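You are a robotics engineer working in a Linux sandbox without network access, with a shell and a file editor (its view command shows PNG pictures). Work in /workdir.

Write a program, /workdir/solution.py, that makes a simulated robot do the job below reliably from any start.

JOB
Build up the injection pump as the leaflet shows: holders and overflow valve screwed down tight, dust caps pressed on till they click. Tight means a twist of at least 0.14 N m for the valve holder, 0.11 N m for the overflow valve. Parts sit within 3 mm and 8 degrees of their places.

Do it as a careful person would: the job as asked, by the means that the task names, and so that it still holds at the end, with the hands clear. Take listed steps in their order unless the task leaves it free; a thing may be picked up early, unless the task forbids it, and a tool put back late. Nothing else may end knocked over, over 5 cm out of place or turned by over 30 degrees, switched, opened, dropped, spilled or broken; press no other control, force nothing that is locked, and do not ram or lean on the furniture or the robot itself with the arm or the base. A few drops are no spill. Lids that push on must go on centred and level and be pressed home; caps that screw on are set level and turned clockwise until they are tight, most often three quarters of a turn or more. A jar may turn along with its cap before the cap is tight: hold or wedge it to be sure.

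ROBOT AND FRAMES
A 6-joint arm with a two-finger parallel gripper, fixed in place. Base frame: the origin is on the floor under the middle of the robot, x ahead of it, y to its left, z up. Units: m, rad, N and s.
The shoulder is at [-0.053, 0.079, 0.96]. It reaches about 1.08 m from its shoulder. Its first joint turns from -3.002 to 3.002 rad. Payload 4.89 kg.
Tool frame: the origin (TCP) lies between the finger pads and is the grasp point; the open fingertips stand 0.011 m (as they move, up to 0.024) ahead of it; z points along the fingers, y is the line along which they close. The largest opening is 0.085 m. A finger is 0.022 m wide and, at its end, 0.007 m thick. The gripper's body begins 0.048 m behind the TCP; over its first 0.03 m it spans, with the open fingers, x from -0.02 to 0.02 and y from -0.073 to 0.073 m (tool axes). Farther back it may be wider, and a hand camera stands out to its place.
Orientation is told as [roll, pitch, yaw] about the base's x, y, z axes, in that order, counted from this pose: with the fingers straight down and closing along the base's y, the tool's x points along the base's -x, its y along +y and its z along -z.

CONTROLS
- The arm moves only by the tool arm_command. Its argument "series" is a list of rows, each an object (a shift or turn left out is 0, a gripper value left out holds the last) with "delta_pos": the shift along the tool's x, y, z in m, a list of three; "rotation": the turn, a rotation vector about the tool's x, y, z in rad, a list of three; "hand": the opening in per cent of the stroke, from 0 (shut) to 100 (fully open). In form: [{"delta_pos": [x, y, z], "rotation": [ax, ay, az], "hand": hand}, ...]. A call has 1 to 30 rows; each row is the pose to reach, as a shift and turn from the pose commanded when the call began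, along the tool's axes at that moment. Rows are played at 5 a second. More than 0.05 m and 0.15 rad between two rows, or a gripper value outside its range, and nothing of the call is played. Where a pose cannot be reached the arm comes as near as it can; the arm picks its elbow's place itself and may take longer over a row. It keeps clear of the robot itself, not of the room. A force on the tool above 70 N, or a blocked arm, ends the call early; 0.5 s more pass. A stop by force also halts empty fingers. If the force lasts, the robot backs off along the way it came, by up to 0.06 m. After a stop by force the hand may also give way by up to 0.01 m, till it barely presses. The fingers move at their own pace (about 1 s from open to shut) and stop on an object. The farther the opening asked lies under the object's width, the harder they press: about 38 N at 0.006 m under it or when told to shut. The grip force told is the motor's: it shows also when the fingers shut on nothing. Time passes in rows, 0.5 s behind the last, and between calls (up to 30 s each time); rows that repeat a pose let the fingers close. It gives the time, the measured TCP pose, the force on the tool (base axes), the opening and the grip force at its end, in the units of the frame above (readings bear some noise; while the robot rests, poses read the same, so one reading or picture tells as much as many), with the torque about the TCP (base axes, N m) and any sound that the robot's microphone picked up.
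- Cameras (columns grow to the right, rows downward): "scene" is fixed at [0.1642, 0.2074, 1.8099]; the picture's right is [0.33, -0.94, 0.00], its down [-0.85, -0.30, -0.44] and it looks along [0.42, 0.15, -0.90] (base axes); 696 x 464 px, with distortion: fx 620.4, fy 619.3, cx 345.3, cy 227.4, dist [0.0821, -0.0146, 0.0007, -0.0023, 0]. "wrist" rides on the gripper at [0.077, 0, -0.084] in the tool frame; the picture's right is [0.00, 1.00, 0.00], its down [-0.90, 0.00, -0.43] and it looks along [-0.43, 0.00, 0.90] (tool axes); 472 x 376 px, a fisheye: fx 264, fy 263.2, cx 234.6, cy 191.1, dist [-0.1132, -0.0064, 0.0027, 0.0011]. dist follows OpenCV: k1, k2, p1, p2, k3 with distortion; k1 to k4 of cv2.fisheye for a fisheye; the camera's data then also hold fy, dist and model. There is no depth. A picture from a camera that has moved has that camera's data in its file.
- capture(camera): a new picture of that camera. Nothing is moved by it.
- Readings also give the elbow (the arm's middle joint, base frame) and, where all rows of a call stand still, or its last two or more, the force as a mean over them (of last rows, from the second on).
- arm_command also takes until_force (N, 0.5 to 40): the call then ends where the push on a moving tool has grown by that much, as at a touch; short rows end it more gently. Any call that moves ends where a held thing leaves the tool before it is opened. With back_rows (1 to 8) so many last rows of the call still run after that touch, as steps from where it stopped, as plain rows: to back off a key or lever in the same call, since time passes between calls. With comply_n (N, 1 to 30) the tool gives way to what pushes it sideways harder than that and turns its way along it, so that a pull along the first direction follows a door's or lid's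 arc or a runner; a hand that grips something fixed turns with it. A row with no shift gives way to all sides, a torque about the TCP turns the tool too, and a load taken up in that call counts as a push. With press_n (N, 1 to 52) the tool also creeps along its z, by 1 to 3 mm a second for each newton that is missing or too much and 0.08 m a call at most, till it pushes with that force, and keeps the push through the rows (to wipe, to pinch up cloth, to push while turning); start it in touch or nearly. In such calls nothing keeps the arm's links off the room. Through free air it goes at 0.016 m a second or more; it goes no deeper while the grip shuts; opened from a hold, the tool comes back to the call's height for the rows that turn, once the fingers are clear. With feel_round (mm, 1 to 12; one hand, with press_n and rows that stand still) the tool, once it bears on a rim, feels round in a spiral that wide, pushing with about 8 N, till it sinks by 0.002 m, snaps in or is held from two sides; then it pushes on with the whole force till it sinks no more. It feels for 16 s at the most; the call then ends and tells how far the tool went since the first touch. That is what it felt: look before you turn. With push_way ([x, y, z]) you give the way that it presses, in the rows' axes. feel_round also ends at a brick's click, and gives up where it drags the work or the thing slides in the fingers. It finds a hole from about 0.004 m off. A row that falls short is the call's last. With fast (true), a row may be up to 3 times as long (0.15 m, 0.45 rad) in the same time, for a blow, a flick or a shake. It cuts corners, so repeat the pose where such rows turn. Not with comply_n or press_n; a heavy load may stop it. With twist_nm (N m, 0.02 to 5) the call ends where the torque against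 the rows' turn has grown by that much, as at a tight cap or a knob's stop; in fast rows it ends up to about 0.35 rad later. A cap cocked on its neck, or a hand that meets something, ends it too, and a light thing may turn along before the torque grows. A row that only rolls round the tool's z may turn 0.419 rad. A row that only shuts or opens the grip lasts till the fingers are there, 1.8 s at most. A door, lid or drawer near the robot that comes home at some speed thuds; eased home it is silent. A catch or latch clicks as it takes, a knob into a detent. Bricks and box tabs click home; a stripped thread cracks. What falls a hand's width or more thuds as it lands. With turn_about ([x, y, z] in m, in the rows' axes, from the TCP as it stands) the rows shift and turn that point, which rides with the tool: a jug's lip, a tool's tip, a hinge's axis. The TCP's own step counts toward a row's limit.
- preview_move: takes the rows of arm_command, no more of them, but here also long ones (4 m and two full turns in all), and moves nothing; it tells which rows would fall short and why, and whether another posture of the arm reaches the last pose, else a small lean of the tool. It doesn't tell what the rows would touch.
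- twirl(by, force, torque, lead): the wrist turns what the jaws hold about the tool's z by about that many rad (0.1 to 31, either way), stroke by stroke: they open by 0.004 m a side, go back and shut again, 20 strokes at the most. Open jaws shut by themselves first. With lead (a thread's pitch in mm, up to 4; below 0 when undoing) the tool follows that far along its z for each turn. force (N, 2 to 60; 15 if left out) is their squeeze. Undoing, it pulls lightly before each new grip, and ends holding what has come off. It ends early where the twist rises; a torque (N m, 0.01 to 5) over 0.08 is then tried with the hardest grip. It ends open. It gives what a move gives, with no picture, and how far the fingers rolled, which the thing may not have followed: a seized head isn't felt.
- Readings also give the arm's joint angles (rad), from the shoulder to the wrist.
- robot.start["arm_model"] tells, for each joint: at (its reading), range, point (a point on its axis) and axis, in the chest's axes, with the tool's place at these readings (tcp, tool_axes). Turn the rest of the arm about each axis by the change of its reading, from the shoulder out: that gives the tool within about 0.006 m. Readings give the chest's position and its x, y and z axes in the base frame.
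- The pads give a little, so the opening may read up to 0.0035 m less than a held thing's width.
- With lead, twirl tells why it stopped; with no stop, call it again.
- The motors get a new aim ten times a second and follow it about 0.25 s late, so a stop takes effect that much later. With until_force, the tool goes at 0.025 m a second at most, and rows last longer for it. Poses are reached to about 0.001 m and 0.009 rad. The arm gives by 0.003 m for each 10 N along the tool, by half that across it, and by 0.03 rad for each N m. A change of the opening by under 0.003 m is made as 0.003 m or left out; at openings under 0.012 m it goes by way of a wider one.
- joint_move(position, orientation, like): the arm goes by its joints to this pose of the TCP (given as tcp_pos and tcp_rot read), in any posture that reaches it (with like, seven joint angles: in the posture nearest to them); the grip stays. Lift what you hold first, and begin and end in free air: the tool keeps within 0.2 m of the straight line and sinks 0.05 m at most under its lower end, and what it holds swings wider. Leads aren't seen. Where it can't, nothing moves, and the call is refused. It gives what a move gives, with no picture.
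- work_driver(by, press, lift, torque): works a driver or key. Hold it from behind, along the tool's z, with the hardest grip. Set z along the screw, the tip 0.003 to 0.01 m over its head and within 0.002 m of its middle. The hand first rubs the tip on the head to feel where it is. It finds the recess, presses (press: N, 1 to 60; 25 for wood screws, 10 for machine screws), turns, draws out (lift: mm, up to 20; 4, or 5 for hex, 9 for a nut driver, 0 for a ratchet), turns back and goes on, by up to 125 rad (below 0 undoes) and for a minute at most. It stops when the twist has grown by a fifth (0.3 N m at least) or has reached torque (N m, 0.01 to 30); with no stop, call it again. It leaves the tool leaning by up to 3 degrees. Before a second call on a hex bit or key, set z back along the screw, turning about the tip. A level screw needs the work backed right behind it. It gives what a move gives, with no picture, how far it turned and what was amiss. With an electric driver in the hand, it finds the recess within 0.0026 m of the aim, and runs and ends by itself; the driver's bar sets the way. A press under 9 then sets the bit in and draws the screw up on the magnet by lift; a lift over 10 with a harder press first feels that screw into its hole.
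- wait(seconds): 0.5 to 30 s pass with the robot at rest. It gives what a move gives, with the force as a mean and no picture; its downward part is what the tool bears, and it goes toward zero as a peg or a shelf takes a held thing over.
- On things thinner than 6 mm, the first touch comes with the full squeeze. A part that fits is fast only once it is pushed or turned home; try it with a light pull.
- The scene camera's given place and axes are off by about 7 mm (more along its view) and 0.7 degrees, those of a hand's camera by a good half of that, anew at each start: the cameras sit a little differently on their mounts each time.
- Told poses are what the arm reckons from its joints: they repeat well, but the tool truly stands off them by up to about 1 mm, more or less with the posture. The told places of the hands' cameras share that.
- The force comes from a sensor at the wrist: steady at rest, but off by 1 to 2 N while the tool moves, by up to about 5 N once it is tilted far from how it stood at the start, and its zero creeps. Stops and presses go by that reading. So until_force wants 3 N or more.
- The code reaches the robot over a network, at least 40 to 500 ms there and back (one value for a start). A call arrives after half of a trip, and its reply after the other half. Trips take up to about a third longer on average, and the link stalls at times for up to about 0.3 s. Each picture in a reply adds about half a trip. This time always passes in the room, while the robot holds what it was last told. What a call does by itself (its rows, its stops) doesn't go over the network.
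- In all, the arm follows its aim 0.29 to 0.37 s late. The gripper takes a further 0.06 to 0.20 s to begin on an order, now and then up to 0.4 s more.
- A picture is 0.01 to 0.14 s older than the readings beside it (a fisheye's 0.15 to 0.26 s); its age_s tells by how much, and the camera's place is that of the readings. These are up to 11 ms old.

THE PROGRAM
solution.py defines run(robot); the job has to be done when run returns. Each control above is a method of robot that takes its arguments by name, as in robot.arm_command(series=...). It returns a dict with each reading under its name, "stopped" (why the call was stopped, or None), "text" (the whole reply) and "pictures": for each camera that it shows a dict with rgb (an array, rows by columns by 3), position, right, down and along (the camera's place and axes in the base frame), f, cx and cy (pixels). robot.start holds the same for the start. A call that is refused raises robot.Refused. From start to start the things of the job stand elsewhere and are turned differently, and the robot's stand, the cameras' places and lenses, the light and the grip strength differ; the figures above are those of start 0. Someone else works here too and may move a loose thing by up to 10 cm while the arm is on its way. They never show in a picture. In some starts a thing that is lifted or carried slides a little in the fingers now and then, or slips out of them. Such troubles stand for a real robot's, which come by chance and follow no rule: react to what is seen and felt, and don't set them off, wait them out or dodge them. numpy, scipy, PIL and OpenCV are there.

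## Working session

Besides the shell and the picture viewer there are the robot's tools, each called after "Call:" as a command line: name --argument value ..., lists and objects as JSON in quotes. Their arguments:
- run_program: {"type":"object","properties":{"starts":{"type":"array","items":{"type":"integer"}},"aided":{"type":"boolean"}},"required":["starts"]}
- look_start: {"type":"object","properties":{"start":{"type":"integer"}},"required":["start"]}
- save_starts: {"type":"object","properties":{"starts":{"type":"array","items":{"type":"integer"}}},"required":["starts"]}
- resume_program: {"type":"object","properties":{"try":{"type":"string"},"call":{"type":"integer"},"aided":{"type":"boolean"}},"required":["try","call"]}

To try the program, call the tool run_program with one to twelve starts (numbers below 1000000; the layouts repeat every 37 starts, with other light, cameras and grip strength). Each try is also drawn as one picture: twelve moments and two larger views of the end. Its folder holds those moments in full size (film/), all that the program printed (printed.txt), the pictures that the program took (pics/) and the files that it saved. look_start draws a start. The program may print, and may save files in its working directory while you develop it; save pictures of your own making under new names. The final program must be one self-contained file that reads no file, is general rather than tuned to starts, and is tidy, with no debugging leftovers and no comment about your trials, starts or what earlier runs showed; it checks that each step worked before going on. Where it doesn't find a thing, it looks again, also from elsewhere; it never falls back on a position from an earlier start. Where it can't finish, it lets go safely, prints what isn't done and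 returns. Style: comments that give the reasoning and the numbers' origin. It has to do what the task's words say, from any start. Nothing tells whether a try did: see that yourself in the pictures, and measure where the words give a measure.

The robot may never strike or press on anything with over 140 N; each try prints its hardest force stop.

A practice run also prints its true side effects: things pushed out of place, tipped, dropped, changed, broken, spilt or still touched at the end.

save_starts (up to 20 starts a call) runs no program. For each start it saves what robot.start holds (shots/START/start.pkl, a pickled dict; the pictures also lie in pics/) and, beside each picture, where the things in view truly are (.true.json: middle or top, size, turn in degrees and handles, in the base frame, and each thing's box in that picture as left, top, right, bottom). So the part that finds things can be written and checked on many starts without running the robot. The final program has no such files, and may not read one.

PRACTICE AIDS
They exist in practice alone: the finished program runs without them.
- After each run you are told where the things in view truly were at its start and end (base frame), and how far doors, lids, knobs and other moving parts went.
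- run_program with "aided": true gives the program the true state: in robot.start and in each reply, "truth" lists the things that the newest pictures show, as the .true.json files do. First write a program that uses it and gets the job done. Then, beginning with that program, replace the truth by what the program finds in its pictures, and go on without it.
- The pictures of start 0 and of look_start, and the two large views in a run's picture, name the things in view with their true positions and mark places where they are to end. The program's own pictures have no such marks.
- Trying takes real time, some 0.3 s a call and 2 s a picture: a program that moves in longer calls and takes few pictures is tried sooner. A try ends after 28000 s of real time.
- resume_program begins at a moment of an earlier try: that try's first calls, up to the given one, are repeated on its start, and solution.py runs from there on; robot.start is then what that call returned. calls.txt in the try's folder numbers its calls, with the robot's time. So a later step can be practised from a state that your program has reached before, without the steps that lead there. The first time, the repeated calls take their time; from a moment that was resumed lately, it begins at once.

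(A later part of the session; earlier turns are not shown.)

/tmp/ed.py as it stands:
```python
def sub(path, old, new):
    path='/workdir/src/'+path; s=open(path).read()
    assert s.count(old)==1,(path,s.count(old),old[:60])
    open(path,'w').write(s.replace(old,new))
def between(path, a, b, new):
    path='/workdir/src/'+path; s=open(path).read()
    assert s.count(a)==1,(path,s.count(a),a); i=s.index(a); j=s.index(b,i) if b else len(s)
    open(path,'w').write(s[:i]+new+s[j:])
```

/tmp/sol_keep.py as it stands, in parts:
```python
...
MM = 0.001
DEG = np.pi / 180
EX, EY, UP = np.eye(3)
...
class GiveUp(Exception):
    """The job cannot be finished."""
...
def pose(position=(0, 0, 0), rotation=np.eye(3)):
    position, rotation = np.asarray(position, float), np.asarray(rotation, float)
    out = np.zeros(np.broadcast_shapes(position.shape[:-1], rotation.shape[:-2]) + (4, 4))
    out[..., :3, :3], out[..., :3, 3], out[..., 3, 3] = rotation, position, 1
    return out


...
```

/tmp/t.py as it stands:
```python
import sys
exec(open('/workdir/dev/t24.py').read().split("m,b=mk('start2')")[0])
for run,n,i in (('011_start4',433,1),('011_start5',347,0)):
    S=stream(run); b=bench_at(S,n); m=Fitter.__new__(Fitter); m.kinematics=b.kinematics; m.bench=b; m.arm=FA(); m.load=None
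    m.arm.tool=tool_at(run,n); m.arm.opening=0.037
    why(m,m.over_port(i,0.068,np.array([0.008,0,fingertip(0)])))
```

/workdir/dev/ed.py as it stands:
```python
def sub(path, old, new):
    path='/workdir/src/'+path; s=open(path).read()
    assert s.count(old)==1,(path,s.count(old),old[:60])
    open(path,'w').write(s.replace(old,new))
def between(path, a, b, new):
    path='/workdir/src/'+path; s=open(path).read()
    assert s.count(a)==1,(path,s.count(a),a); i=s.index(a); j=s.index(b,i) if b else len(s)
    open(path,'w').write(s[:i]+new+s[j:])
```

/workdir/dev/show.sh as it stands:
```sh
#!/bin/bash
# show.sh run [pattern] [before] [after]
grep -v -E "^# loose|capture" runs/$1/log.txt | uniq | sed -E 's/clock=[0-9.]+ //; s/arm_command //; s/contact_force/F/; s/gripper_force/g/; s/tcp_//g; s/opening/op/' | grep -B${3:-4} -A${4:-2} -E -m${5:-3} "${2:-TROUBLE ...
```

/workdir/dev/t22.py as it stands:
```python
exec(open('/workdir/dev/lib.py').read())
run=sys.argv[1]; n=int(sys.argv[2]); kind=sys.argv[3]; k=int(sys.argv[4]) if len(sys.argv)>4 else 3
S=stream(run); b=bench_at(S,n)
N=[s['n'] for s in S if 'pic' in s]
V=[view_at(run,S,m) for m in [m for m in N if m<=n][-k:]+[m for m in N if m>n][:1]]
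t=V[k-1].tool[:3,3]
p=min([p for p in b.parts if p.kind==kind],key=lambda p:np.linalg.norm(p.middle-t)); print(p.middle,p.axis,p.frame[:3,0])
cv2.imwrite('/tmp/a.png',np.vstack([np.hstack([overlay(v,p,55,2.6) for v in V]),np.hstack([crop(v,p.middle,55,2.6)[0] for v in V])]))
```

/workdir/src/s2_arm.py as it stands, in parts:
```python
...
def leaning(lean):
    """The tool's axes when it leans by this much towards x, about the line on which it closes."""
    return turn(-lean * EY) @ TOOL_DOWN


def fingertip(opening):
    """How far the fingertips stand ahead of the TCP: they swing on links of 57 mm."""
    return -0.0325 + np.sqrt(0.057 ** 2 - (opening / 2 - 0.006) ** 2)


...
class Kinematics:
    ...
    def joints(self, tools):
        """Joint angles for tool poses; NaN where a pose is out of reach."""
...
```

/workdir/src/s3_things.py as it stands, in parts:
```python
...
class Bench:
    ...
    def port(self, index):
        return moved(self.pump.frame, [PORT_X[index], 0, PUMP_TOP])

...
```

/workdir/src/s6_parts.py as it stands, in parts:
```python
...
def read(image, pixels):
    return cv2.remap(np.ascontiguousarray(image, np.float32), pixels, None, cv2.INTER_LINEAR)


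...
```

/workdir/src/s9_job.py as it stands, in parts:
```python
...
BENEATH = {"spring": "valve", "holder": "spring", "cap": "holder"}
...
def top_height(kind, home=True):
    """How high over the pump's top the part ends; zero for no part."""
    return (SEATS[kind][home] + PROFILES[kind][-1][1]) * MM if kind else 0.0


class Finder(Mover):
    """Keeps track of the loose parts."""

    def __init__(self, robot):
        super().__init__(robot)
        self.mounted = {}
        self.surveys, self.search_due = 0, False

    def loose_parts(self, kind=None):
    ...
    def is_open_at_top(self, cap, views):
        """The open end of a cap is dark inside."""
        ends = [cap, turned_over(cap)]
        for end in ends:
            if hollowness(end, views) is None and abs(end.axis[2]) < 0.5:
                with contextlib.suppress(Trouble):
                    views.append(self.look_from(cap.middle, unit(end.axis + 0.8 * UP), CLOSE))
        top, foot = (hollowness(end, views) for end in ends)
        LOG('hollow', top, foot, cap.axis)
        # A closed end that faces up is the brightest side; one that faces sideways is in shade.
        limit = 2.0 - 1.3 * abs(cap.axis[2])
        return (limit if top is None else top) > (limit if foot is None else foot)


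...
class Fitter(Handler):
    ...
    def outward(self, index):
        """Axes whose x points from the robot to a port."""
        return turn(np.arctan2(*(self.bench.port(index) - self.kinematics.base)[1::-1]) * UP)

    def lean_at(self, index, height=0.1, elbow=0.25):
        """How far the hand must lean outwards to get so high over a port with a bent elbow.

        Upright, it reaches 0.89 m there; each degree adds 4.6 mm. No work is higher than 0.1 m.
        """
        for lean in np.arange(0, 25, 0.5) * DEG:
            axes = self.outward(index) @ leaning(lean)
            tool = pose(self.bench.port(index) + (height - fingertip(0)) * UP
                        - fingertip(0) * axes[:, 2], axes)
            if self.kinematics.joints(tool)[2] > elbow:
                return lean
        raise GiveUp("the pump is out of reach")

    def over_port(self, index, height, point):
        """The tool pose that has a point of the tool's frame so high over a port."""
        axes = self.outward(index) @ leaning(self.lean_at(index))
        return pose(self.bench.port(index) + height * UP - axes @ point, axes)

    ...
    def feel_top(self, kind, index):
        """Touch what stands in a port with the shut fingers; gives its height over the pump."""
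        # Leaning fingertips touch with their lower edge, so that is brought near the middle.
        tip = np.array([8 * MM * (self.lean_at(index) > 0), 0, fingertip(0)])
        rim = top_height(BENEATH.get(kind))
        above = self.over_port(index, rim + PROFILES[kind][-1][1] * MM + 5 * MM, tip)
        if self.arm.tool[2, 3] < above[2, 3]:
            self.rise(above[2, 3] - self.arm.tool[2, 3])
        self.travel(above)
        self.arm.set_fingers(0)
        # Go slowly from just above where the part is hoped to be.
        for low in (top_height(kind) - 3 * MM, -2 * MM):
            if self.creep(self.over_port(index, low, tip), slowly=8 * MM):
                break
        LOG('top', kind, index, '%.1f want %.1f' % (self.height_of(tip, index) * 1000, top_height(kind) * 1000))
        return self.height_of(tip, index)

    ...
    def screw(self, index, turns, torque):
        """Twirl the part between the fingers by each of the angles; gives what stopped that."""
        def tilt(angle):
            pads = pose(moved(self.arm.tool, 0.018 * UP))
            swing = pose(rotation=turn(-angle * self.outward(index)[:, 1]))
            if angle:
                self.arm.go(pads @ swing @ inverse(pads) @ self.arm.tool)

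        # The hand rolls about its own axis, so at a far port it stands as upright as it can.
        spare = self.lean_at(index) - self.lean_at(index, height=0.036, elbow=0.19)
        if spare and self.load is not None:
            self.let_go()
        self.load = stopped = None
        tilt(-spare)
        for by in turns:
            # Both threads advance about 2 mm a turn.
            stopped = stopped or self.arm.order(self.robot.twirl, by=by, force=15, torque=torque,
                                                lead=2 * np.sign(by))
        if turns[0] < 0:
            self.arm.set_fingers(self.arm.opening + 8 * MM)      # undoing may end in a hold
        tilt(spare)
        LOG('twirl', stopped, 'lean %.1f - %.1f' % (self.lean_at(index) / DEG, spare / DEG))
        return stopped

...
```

```bash
cd /workdir && export OMP_NUM_THREADS=1 OPENBLAS_NUM_THREADS=1; cat > /tmp/e6.py <<'EOF'
exec(open('/workdir/dev/ed.py').read())
sub('s9_job.py','''        # A closed end that faces up is the brightest side; one that faces sideways is in shade.
        limit = 2.0 - 1.3 * abs(cap.axis[2])
        return (limit if top is None else top) > (limit if foot is None else foot)
''','''        # Half way between a closed end, at 0, and an open one that the light falls into, at 0.6.
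        limit = 0.3
        return (limit if top is None else top) > (limit if foot is None else foot)
''')
between('s9_job.py','    def lean_at(','    def over_port(','''    def lean_at(self, index, height=0.08, point=touch_point, elbow=0.25):
        """How far the hand must lean outwards to bring a point so high over a port.

        Upright, it reaches about 0.89 m; each degree adds 4.6 mm. The fingertips do not work
        higher than 0.08 m over the pump.
        """
        for lean in np.arange(0, 25, 0.5) * DEG:
            axes = self.outward(index) @ leaning(lean)
            tool = pose(self.bench.port(index) + height * UP - axes @ point(lean), axes)
            if self.kinematics.joints(tool)[2] > elbow:
                return lean
        raise GiveUp("the pump is out of reach")

''')
sub('s9_job.py','''        # Leaning fingertips touch with their lower edge, so that is brought near the middle.
        tip = np.array([8 * MM * (self.lean_at(index) > 0), 0, fingertip(0)])
        rim = top_height(BENEATH.get(kind))
''','''        tip, rim = touch_point(self.lean_at(index)), top_height(BENEATH.get(kind))
''')
sub('s9_job.py','''self.lean_at(index, height=0.036, elbow=0.19)''','''self.lean_at(index, 0.036, lambda _: np.zeros(3), 0.19)''')
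sub('s9_job.py','''class Finder(Mover):''','''def touch_point(lean):
    """Where the shut fingers touch a top: leaning, they do so near their lower edge."""
    return np.array([8 * MM * (lean > 0), 0, fingertip(0)])


class Finder(Mover):''')
EOF
python3 /tmp/e6.py; python3 /tmp/t.py | grep ends; cat > dev/stats.py <<'EOF'
import sys,glob,re,numpy as np,collections
np.set_printoptions(precision=1,suppress=True,linewidth=170)
A=collections.defaultdict(list)
for f in sorted(sum([glob.glob(f'/workdir/runs/{p}*/log.txt') for p in sys.argv[1:]],[])):
    r=f.split('/')[-2]; n=0; prev=None
    for l in open(f):
        w=l.split()
        if l[0].isdigit():
            n=w[0]
            if 'out of reach' in l or 'crack' in l or 'thud' in l: print(r,n,l[l.index('gripper_force'):].strip()[:130])
        elif l.startswith('# insert'): A['insert',w[2],w[4]].append(float(w[-1]))
        elif l.startswith('# top'): A['top-want',w[2]].append(float(w[4])-float(w[6]))
        elif l.startswith('# put down'): A['put',].append(float(w[-1]))
        elif l.startswith('# press') and w[-1]=='True': A['click',].append(float(w[2]))
        elif l.startswith('# twirl') and 'asked' not in l: print(r,n,l.strip())
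        elif l.startswith('# TROUBLE'):
            if l!=prev: print(r,n,l.strip()[2:110])
            prev=l
        elif l.startswith('# inhand') or (l.startswith('# inspected') and 'err' in l):
            e=np.array(re.search(r'err \[(.*?)\]',l)[1].split(),float)
            if l.startswith('# inhand'):
                t=abs(float(w[w.index('tilt')+1])-float(w[w.index('exp')+1]))
                if 2.2<np.abs(e).max()<25 or 6<t<170 and np.abs(e).max()<25: print(r,n,l.strip()[2:])
            elif 2.2<np.abs(e).max()<25: print(r,n,l.strip()[2:])
for k in sorted(A): print(k,len(A[k]),np.percentile(A[k],[0,10,50,90,100]))
EOF
python3 dev/stats.py 011 | cut -c1-150 | awk '!s[$1$3$4$5$6$7$8$9$10]++' | head -70
```

```text
 ends [ 0.04  1.11  0.36  1.53  1.56 -0.15] [ 0.05  1.13  0.34  1.55  1.56 -0.15] 30 30 [0.9392 0.176  0.9509] [0.9472 0.178  0.9509]
 ends [ 0.57  1.19  0.22  1.52  1.57 -0.21] [ 0.56  1.14  0.33  1.62  1.55 -0.15] 30 30 [0.7527 0.5994 0.9503] [0.7567 0.6024 0.9516]
011_start0 727 inhand cap err [-0.4  0.7 -0.6] tilt 10 exp 0 open 0.0167
011_start11 544 TROUBLE a dust cap is no longer where it was
011_start13 621 inhand cap err [ 0.2 -0.2 -2.4] tilt 0 exp 0 open 0.0168
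011_start2 341 TROUBLE there is no room to take a valve holder
011_start24 659 inhand cap err [ 0.5 -0.3 -2.9] tilt 180 exp 0 open 0.0163
011_start24 661 inhand cap err [ 1.   0.3 -3.6] tilt 180 exp 0 open 0.0163
011_start24 661 TROUBLE the dust cap did not go in
011_start24 665 inhand cap err [ 0.4  0.1 -3.6] tilt 179 exp 0 open 0.0163
011_start24 667 inhand cap err [ 0.4  0.3 -3.4] tilt 180 exp 0 open 0.0163
011_start24 851 inhand cap err [ 0.7  0.1 -2.4] tilt 180 exp 0 open 0.016
011_start24 882 inhand cap err [ 0.5 -0.4 -2.4] tilt 180 exp 0 open 0.016
011_start24 888 inhand cap err [ 0.7  0.4 -2.7] tilt 180 exp 0 open 0.016
011_start24 922 inhand cap err [ 0.6 -0.1 -2.3] tilt 180 exp 1 open 0.016
011_start24 926 inhand cap err [ 0.8 -0.2 -2.4] tilt 180 exp 0 open 0.016
011_start24 928 inhand cap err [ 0.3  0.6 -2.6] tilt 180 exp 0 open 0.016
011_start24 1260 inhand cap err [ 0.3  0.3 -2.5] tilt 179 exp 0 open 0.0163
011_start24 1262 inhand cap err [ 0.  -0.3 -2.7] tilt 180 exp 0 open 0.0163
011_start24 1331 inhand cap err [ 1.1 -0.  -2.6] tilt 180 exp 0 open 0.0163
011_start24 1335 inhand cap err [ 0.4 -0.4 -2.7] tilt 180 exp 0 open 0.0163
011_start24 1337 inhand cap err [ 0.8  0.5 -2.9] tilt 180 exp 0 open 0.0163
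011_start4 333 TROUBLE the fingers did not close on the valve holder
011_start4 370 inhand holder err [0.4 0.3 3.3] tilt 0 exp 0 open 0.0239
011_start4 373 inhand holder err [0.6 0.2 2.6] tilt 0 exp 0 open 0.0239
011_start4 433 TROUBLE no free way to the next pose
011_start5 347 TROUBLE no free way to the next pose
011_start9 255 TROUBLE there is no room to take a spring
011_start9 400 inhand holder err [ 2.9 -0.2  0.1] tilt 1 exp 0 open 0.024
011_start9 402 inhand holder err [ 2.4 -0.3  0.7] tilt 0 exp 0 open 0.024
011_start9 464 TROUBLE the arm did not get to its goal (stopped in row 6: the held thing left the tool; the commanded pose 
('click',) 23 [12. 22. 22. 32. 32.]
('insert', 'cap', '0') 41 [-2.2 -0.2  9.  11.8 12. ]
('insert', 'cap', '3') 21 [-0.7  3.  11.2 11.5 11.5]
('insert', 'cap', '6') 18 [ 8.8  9.9 10.6 11.  11. ]
('insert', 'holder', '0') 27 [-1.9 -1.7 -1.5 -0.7  1.6]
('insert', 'holder', '3') 1 [-3.3 -3.3 -3.3 -3.3 -3.3]
('insert', 'overflow', '0') 6 [-1.9 -1.8 -1.4  0.5  1.9]
('insert', 'overflow', '3') 1 [-3.1 -3.1 -3.1 -3.1 -3.1]
('insert', 'spring', '0') 32 [-0.4 -0.2  0.1  0.3  0.7]
('insert', 'valve', '0') 32 [-1.1 -0.5 -0.1  0.1  1.8]
('put',) 77 [-2.4 -1.   0.1  0.9  2.2]
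('top-want', 'cap') 64 [-4.3 -4.2  0.2  1.5  1.6]
('top-want', 'holder') 26 [-17.9  -0.2   0.2   0.4   0.6]
('top-want', 'overflow') 6 [-0.2 -0.   0.2  0.6  0.6]
('top-want', 'spring') 32 [-0.6 -0.3  0.1  0.4  0.5]
('top-want', 'valve') 32 [-0.8 -0.4  0.   0.4  0.5]
```

```bash
cd /workdir && export OMP_NUM_THREADS=1 OPENBLAS_NUM_THREADS=1; bash dev/show.sh 011_start4 "did not close" 11 0 1 | cut -c1-160; bash dev/show.sh 011_start4 "^# (inspected|grip) holder" 0 0 8 | grep -v "^--"; echo; bash dev/show.sh 011_start0 "tilt 10 exp" 8 9 1 | cut -c1-160; python3 dev/t22.py 011_start4 330 holder
```

```text
324 [821] [(5, 30.0)] -> pos=[0.7417, 0.0824, 0.8501] rot=[-0.002, -0.264, 0.003] F=[0.0, -0.4, 0.5] op=0.03 g=0.2
325 [822] [(3, None)] -> pos=[0.7422, 0.0823, 0.8137] rot=[-0.002, -0.262, 0.003] F=[-0.5, -0.5, 0.7] op=0.03 g=0.1
# inspected holder [0.719  0.0818 0.7516] tilt 90 err [ 1.  -0.2 -0.4] true tilt 90
# grip holder 10.1 [-0. -0. -1.] [ 0.  0. -1.] 27.7 39.7 [0. 0. 1.]
327 [825] [(6, 39.7)] -> pos=[0.7223, 0.0816, 0.8503] rot=[0.007, -0.002, -0.107] F=[-0.1, 0.3, 0.9] op=0.0399 g=0.1
328 [826] [(2, None)] -> pos=[0.7218, 0.0813, 0.824] rot=[-0.002, 0.004, -0.098] F=[-0.5, 0.3, 0.7] op=0.0399 g=0.0
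# has_moved holder known 1.00 here 0.68 max 0.68 [0. 0. 0.]
330 [832] [(22, None), 5.0] -> pos=[0.7225, 0.0814, 0.775] rot=[-0.002, 0.002, -0.098] F=[-0.6, 0.4, 0.8] op=0.0399 g=0.1
331 [835] [(1, 18.0)] -> pos=[0.7228, 0.0813, 0.7792] rot=[-0.001, -0.003, -0.097] F=[-0.5, -0.3, 8.2] op=0.0221 g=20.6
332 [837] [(1, 39.7)] -> pos=[0.7231, 0.0814, 0.7787] rot=[-0.001, -0.003, -0.097] F=[-0.2, 0.0, 0.3] op=0.0397 g=0.0
333 [838] [(2, None)] -> pos=[0.7219, 0.0817, 0.815] rot=[-0.001, -0.003, -0.097] F=[-0.3, 0.3, 0.0] op=0.0397 g=0.1
# TROUBLE the fingers did not close on the valve holder
# inspected holder [0.719  0.0818 0.7516] tilt 90 err [ 1.  -0.2 -0.4] true tilt 90
# grip holder 10.1 [-0. -0. -1.] [ 0.  0. -1.] 27.7 39.7 [0. 0. 1.]
# inspected holder [ 0.6472 -0.039   0.7515] tilt 90 err [ 0.2  0.  -0.5] true tilt 90
# grip holder 5.0 [-0.7934  0.     -0.6088] [-0.0608  0.6057 -0.7934] 27.7 39.7 [0. 0. 1.]
# inspected holder [0.7719 0.197  0.7631] tilt 0 err [-0.1 -0.   0.1] true tilt 0
# grip holder 0.1 True [ 0.1055  0.0609 -0.9925] 24.0 36.0 [0. 0. 1.]
# inspected holder [0.7193 0.301  0.7516] tilt 90 err [ 0.3  0.  -0.4] true tilt 90
# grip holder 4.9 [-0.7934 -0.     -0.6088] [-0.382  -0.474  -0.7934] 27.7 39.7 [0. 0. 1.]

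721 [2356] [(1, None)] -> pos=[0.7403, 0.2844, 0.9282] rot=[-0.003, 0.003, 0.393] F=[-0.2, -0.8, 0.8] op=0.0167 g=27.8
722 [2358] [(1, None)] -> pos=[0.7403, 0.2844, 0.928] rot=[-0.003, 0.003, 0.393] F=[-0.4, -0.8, 1.4] op=0.0167 g=27.6
723 [2359] [(1, None)] -> pos=[0.7413, 0.2848, 0.928] rot=[-0.003, 0.003, 0.393] F=[-0.9, -0.5, 1.1] op=0.0167 g=28.1
724 [2365] [(19, None), 7.0] -> stopped=stopped in row 13: FORCE pos=[0.7409, 0.2847, 0.9204] rot=[-0.003, 0.005, 0.393] F=[-0.6, -0.9, 1.5] op=0.0167 g=28.2
# insert cap 3 0 short of seat 9.2
# inhand cap err [-1.   0.3 -0.4] tilt 3 exp 0 open 0.0167
726 [2373] [(5, None), 8, [-0.004999979166692708, 0.002999958000136399, 0.9999830000856663], 3] -> stopped=stopped in row 5: it sank and bears again, or is held
# insert cap 3 3 short of seat 3.0
# inhand cap err [-0.4  0.7 -0.6] tilt 10 exp 0 open 0.0167
728 [2376] [(1, 26.7)] -> pos=[0.7405, 0.2845, 0.9142] rot=[-0.002, -0.002, 0.393] F=[-0.6, -0.9, 1.2] op=0.027 g=0.1
729 [2377] [(2, None)] -> pos=[0.7404, 0.2846, 0.9391] rot=[-0.002, -0.002, 0.393] F=[-0.8, -0.7, 0.7] op=0.0274 g=0.1
730 [2379] [(2, None)] -> pos=[0.7407, 0.2844, 0.9403] rot=[-0.002, -0.002, 0.393] F=[-0.6, -0.9, 0.5] op=0.0274 g=0.0
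731 [2380] [(1, 0.0)] -> pos=[0.7408, 0.2844, 0.9403] rot=[-0.002, -0.002, 0.393] F=[-0.8, -0.9, 0.3] op=0.0 g=30.3
732 [2385] [(13, None), 4.0] -> stopped=stopped in row 12: FORCE pos=[0.7404, 0.2844, 0.9228] rot=[-0.002, 0.004, 0.398] F=[0.0, -1.1, 1.9] op=0.0 g=28.0
# top cap 3 40.4 want 39.4
733 [2390] [(8, None), 12, [-0.003999989333341867, 0.0019999826666989334, 0.9999900000273333]] -> pos=[0.7408, 0.2843, 0.9224] rot=[-0.002, -0.002, 0.398] F=[-0
# press 12 False
734 [2394] [(8, None), 22, [0.0019999986666669337, 0.0019999946666709335, 0.9999960000053336]] -> pos=[0.7403, 0.2841, 0.9211] rot=[-0.002, -0.005, 0.398] F=[-2
[0.719  0.0818 0.7516] [-0.995   0.0998  0.    ] [-0.  0. -1.]
```

View /tmp/a.png

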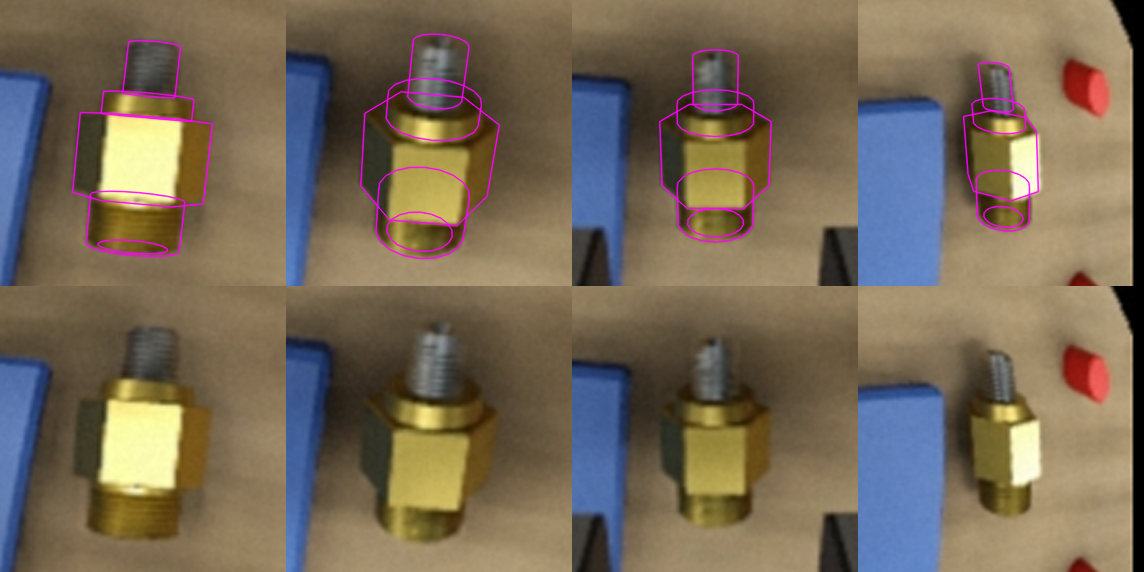

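```bash
cd /workdir && wc -l src/* && cat src/s8_grips.py
```

```text
    24 src/s0_head.py
   133 src/s1_geometry.py
   195 src/s2_arm.py
   137 src/s3_things.py
    77 src/s4_view.py
   100 src/s5_pump.py
   420 src/s6_parts.py
   227 src/s7_moves.py
   203 src/s8_grips.py
   492 src/s9_job.py
  2008 total
# ---------------------------------------------------------------------------------------------
# Choosing grips. Only an upright part, taken from above, goes to the pump. Any other is first
# stood on a free spot of the bench; if no grip allows that, it is laid down there.
# ---------------------------------------------------------------------------------------------

# For mounting: the width between the pads, and how high over the part's foot the fingertips may
# be. They have to stay above the pump when the part is in, so a valve is held by its stem.
MOUNTING_GRIPS = {"valve": (6.6, (22, 23.5)), "spring": (10.5, (8, 11, 14)),
                  "holder": (24, (14,)), "overflow": (19, (15,)), "cap": (17, (5, 8))}
STEEPEST = 66 * DEG      # at a greater lean the gripper's body meets the bench
STANDING, LAYING = 3, 9  # what the extra handling costs, against the costs of a tight fit


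class Grip:
    """A tool pose on a part. up is the direction in the tool's frame that is to point up when
    the part is put down; a grip for mounting gives none, as it keeps the part upright."""

    def __init__(self, part, tool, width, opening, up):
        self.part, self.tool, self.width, self.opening = part, tool, width, opening
        self.held = Part(part.kind, inverse(tool) @ part.frame)
        self.mounts, self.up, self.way_out = up is None, self.held.axis if up is None else up, UP
        # A hexagon that is taken by its corners may roll onto its flats.
        flats, sides = widest_section(part.kind)[2:]
        self.narrowest = flats if sides and width < flats / 0.86 else width


def widest_section(kind):
    z0, z1, width, sides, _ = max(PROFILES[kind], key=lambda row: row[2] * (row[1] - row[0]))
    return z0 * MM, z1 * MM, width * MM, sides


def corner_drop(lean):
    """How much lower than its middle the corner of a leaning fingertip is."""
    return 11 * MM * np.sin(lean)


def mounting_options(part, lean):
    """Options are (cost, tool axes, width, fingertip places, their extra costs, up)."""
    width, heights = MOUNTING_GRIPS[part.kind]
    hexagon = is_hexagon(part.kind)
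    aside, height = np.reshape(np.meshgrid([0] if hexagon else [0, -3, 3, -6, 6], heights), (2, -1))
    extra = abs(aside) / 5 + (height - heights[0]) / 6
    offsets = np.stack([aside * MM, 0 * aside, height * MM + corner_drop(lean)], 1)
    for spin in np.arange(30, 390, 60 if hexagon else 15) * DEG:
        spun = part.frame @ pose(rotation=turn(spin * UP))
        yield 0.0, spun[:3, :3] @ leaning(lean), width * MM, moved(spun, offsets), extra, None


def pad_places(axes, middle):
    """Fingertip places round a point: the point's offsets across the pad and from its end."""
    across, deep = np.reshape(np.meshgrid(np.arange(-10, 10.1, 2.5), np.arange(-4, 17)), (2, -1))
    return middle + (deep[:, None] * axes[:, 2] - across[:, None] * axes[:, 0]) * MM, across, deep


def level_with(axis):
    """Up, in the tool's frame, when that axis lies level and the tool is as steep as can be."""
    return unit(axis * axis[2] - UP)


def side_options(part, stand):
    """Grips across the part's widest section, from any slant."""
    z0, z1, width, sides = widest_section(part.kind)
    first = 0 if sides else np.arctan2(*part.frame[2, 1::-1])     # with the pads side by side
    along = np.linspace(z0 - z1, z1 - z0, 41) / 2
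    spins, slants = np.arange(0, 360, 30 if sides else 7.5), np.arange(-172.5, 181, 7.5)
    slanted = turn(slants[:, None] * DEG * EY) @ TOOL_DOWN
    for spin, axes in ((spin, axes) for spin in spins
                       for axes in part.frame[:3, :3] @ turn((first + spin * DEG) * UP) @ slanted):
        if -axes[2, 2] < np.cos(STEEPEST) or abs(axes[2, 1]) > 0.55:
            continue
        axis = part.axis @ axes
        up = axis if stand else level_with(axis)
        if stand and part.kind == "spring" and up[2] > 0:         # either end may be its foot
            up = -up
        lean, new_lean = angle_between(axes[:, 2], -UP), angle_between(up, -UP)
        if new_lean > STEEPEST:
            continue
        # The pads touch the part along a line, of which 4 mm must lie 1 mm inside their edges.
        places, across, deep = pad_places(axes, moved(part.frame, (z0 + z1) / 2 * UP))
        on_pad = ((abs(across[:, None] + along * axis[0] / MM) < 10)
                  & (deep[:, None] - along * axis[2] / MM > 1))
        length = on_pad.mean(1) * (z1 - z0) / MM
        extra = (np.maximum(10 - length, 0) ** 2 / 10 + np.maximum(3 - deep, 0) / 8
                 + abs(across) / 12 + deep / 40)
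        corners = bool(sides) and spin % 60 == 0
        cost = (lean ** 2 + new_lean ** 2 + 0.3 * corners + 2 * abs(axes[2, 1])
                + (STANDING if stand else LAYING))
        yield (cost, axes, width / 0.866 if corners else width, places[length > 4],
               extra[length > 4], up)


def end_options(part):
    """Grips on both end faces, for a part that lies hard against something."""
    for flip, roll in itertools.product((90, -90), np.arange(0, 360, 10)):
        axes = part.frame[:3, :3] @ turn(roll * DEG * UP) @ turn(flip * DEG * EX)
        lean = angle_between(axes[:, 2], -UP)
        if lean < STEEPEST and abs(axes[2, 1]) < 0.55:
            places, across, deep = pad_places(axes, part.middle)
            good = (abs(across) < 8) & (deep > 1.5)
            extra = abs(across) / 6 + np.maximum(6 - deep, 0) / 3
            yield LAYING + 2 + lean ** 2, axes, part.length, places[good], extra[good], -UP


def squeeze_cost(room):
    """Fingertips like 3 mm of room, the sum of the errors of eye and arm; they need 1 mm."""
    return np.where(room < MM, np.inf, 0.8 * np.maximum(3 - room / MM, 0) ** 2)


def cheapest_grip(bench, part, options, failures):
    """The option and fingertip place that cost least, with the room round the hand counted in."""
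    least, found = np.inf, None
    for cost, axes, width, places, extra, up in sorted(options, key=lambda option: option[0]):
        if cost >= least:
            break
        tools = pose(places - fingertip(width) * axes[:, 2], axes)
        joints = bench.kinematics.joints(tools)
        shut, body = hand_points(round(width, 3))
        # A middling wrist and a bent elbow move best.
        costs = cost + extra + 0.15 * abs(joints[:, 5]) + 6 * np.maximum(0.45 - joints[:, 2], 0)
        if up is not None:
            # Put down, the part should reach the bench first, or at least come within 2 mm of it.
            foot = ((part.points() - tools[:, None, :3, 3]) @ axes @ up).min(1)
            costs += squeeze_cost(((shut @ up).min() - foot + 4 * MM) * 0.55)
            costs += squeeze_cost(((body @ up).min() - foot) / 3)
        for failure in failures:
            if gap_between(pose(rotation=axes), failure)[1] < 0.3:
                costs += 2 * (np.linalg.norm(tools[:, :3, 3] - failure[:3, 3], axis=1) < 0.02)
        good = (bench.kinematics.allowed(joints)
                & (tools[:, 2, 3] + (shut @ axes[2]).min() > bench.height))
        for gap, surcharge in ((6 * MM, 0), (4 * MM, 0.5), (2.5 * MM, 1.5)):
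            good &= costs + surcharge < least
            if not good.any():
                break
            # Heights are known best, and a light touch from above is harmless: hence the 1.5 mm.
            tips = np.vstack([shut[::3], hand_points(round(width + 2 * gap, 3))[0]]) @ axes.T
            room = bench.room(tools[good, None, :3, 3] + tips + 1.5 * MM * UP, part, most=4 * MM)
            totals = costs[good] + surcharge + squeeze_cost(room)
            for index in np.argsort(totals)[::8]:
                if totals[index] < least:
                    grip = Grip(part, tools[good][index], width, width + 2 * gap, up)
                    total = totals[index] + way_out_cost(bench, grip)
                    if total < least:
                        least, found = total, grip
    if found: found.cost = least   # dev
    return found


def way_out_cost(bench, grip):
    """Choose the way to and from the part: straight up if that is free, else along the fingers."""
    cost = squeeze_cost(bench.body_room(grip.tool, grip.opening) / 3)
    tips = hand_points(round(grip.opening, 3))[0]
    for way in (UP, unit(UP - grip.tool[:3, 2]), -grip.tool[:3, 2]) if cost < np.inf else ():
        path = [shifted(grip.tool, way * back) for back in np.array([6, 14, 24, 35, 50]) * MM]
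        if all(bench.room(moved(tool, tips), grip.part) > MM
               and bench.body_room(tool, grip.opening) > 3 * MM for tool in path):
            grip.way_out = way
            return cost
    return np.inf


def choose_grip(bench, part, failures, lean):
    """The grip that brings the part nearest to being mounted by a hand with that lean, or None."""
    options = [*side_options(part, stand=True), *side_options(part, stand=False),
               *end_options(part), *(mounting_options(part, lean) if part.axis[2] > 0.999 else [])]
    return cheapest_grip(bench, part, options, failures)


def free_spots(bench, near):
    """Bare spots of the bench within easy reach from above, the roomy and near ones first."""
    (left, front, _), (right, _, _) = bench.top.low + 0.06, bench.top.high - 0.06
    ticks = np.meshgrid(np.arange(left, right, 0.02), np.arange(front, 0.04, 0.02), 0)
    spots = moved(bench.pump.frame, np.stack(ticks, -1).reshape(-1, 3))
    room = np.min([thing.distance(spots + 5 * MM * UP)
                   for thing in bench.fixtures() + bench.parts], 0)
    reach = np.linalg.norm((spots - bench.kinematics.base)[:, :2], axis=1)
    cost = (np.linalg.norm(spots - near, axis=1) + 12 * np.maximum(0.05 - room, 0)
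            + 3 * np.maximum(reach - 0.76, 0))
    good = (room > 0.028) & (reach > 0.42) & (reach < 0.86)
    return spots[good][np.argsort(cost[good])]


def resting_places(bench, held, up, opening, now):
    """Tool poses that set the held part on a free spot with up pointing up, the best first."""
    level = turn(np.pi * EX) @ turn(unit(np.cross(up, -UP)) * angle_between(up, -UP))
    turns = turn(np.arange(24)[:, None] * 15 * DEG * UP) @ level
    tips, body = hand_points(round(opening, 3))
    foot = (held.points() @ up).min()
    enough = min(12 * MM, (body @ up).min() - foot - MM)
    from_above = moved(pose(0.03 * UP, bench.pump.frame[:3, :3] @ TOOL_DOWN), body)
    for spot in free_spots(bench, (now[:3, 3] + bench.port(2)) / 2)[:150]:
        if bench.room(from_above + spot) < 0.01:     # no room to take it again
            continue
        tools = pose(spot - turns @ (held.middle + (foot - held.middle @ up) * up), turns)
        joints = bench.kinematics.joints(tools)
        costs = np.abs(joints - bench.kinematics.joints(now))[:, 3:].sum(1) + abs(joints[:, 5])
        # A lying part can best be stood up when its top points at the robot.
        costs -= 8 * turns @ held.axis @ unit((bench.kinematics.base - spot) * [1, 1, 0])
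        good = bench.kinematics.allowed(joints)
        for tool in tools[good][np.argsort(costs[good])][:8]:
            if (bench.body_room(tool, opening) > enough
                    and bench.body_room(shifted(tool, 0.05 * UP), opening) > enough
                    and bench.room(moved(tool, tips) + 8 * MM * UP) > 4 * MM):
                yield tool
```

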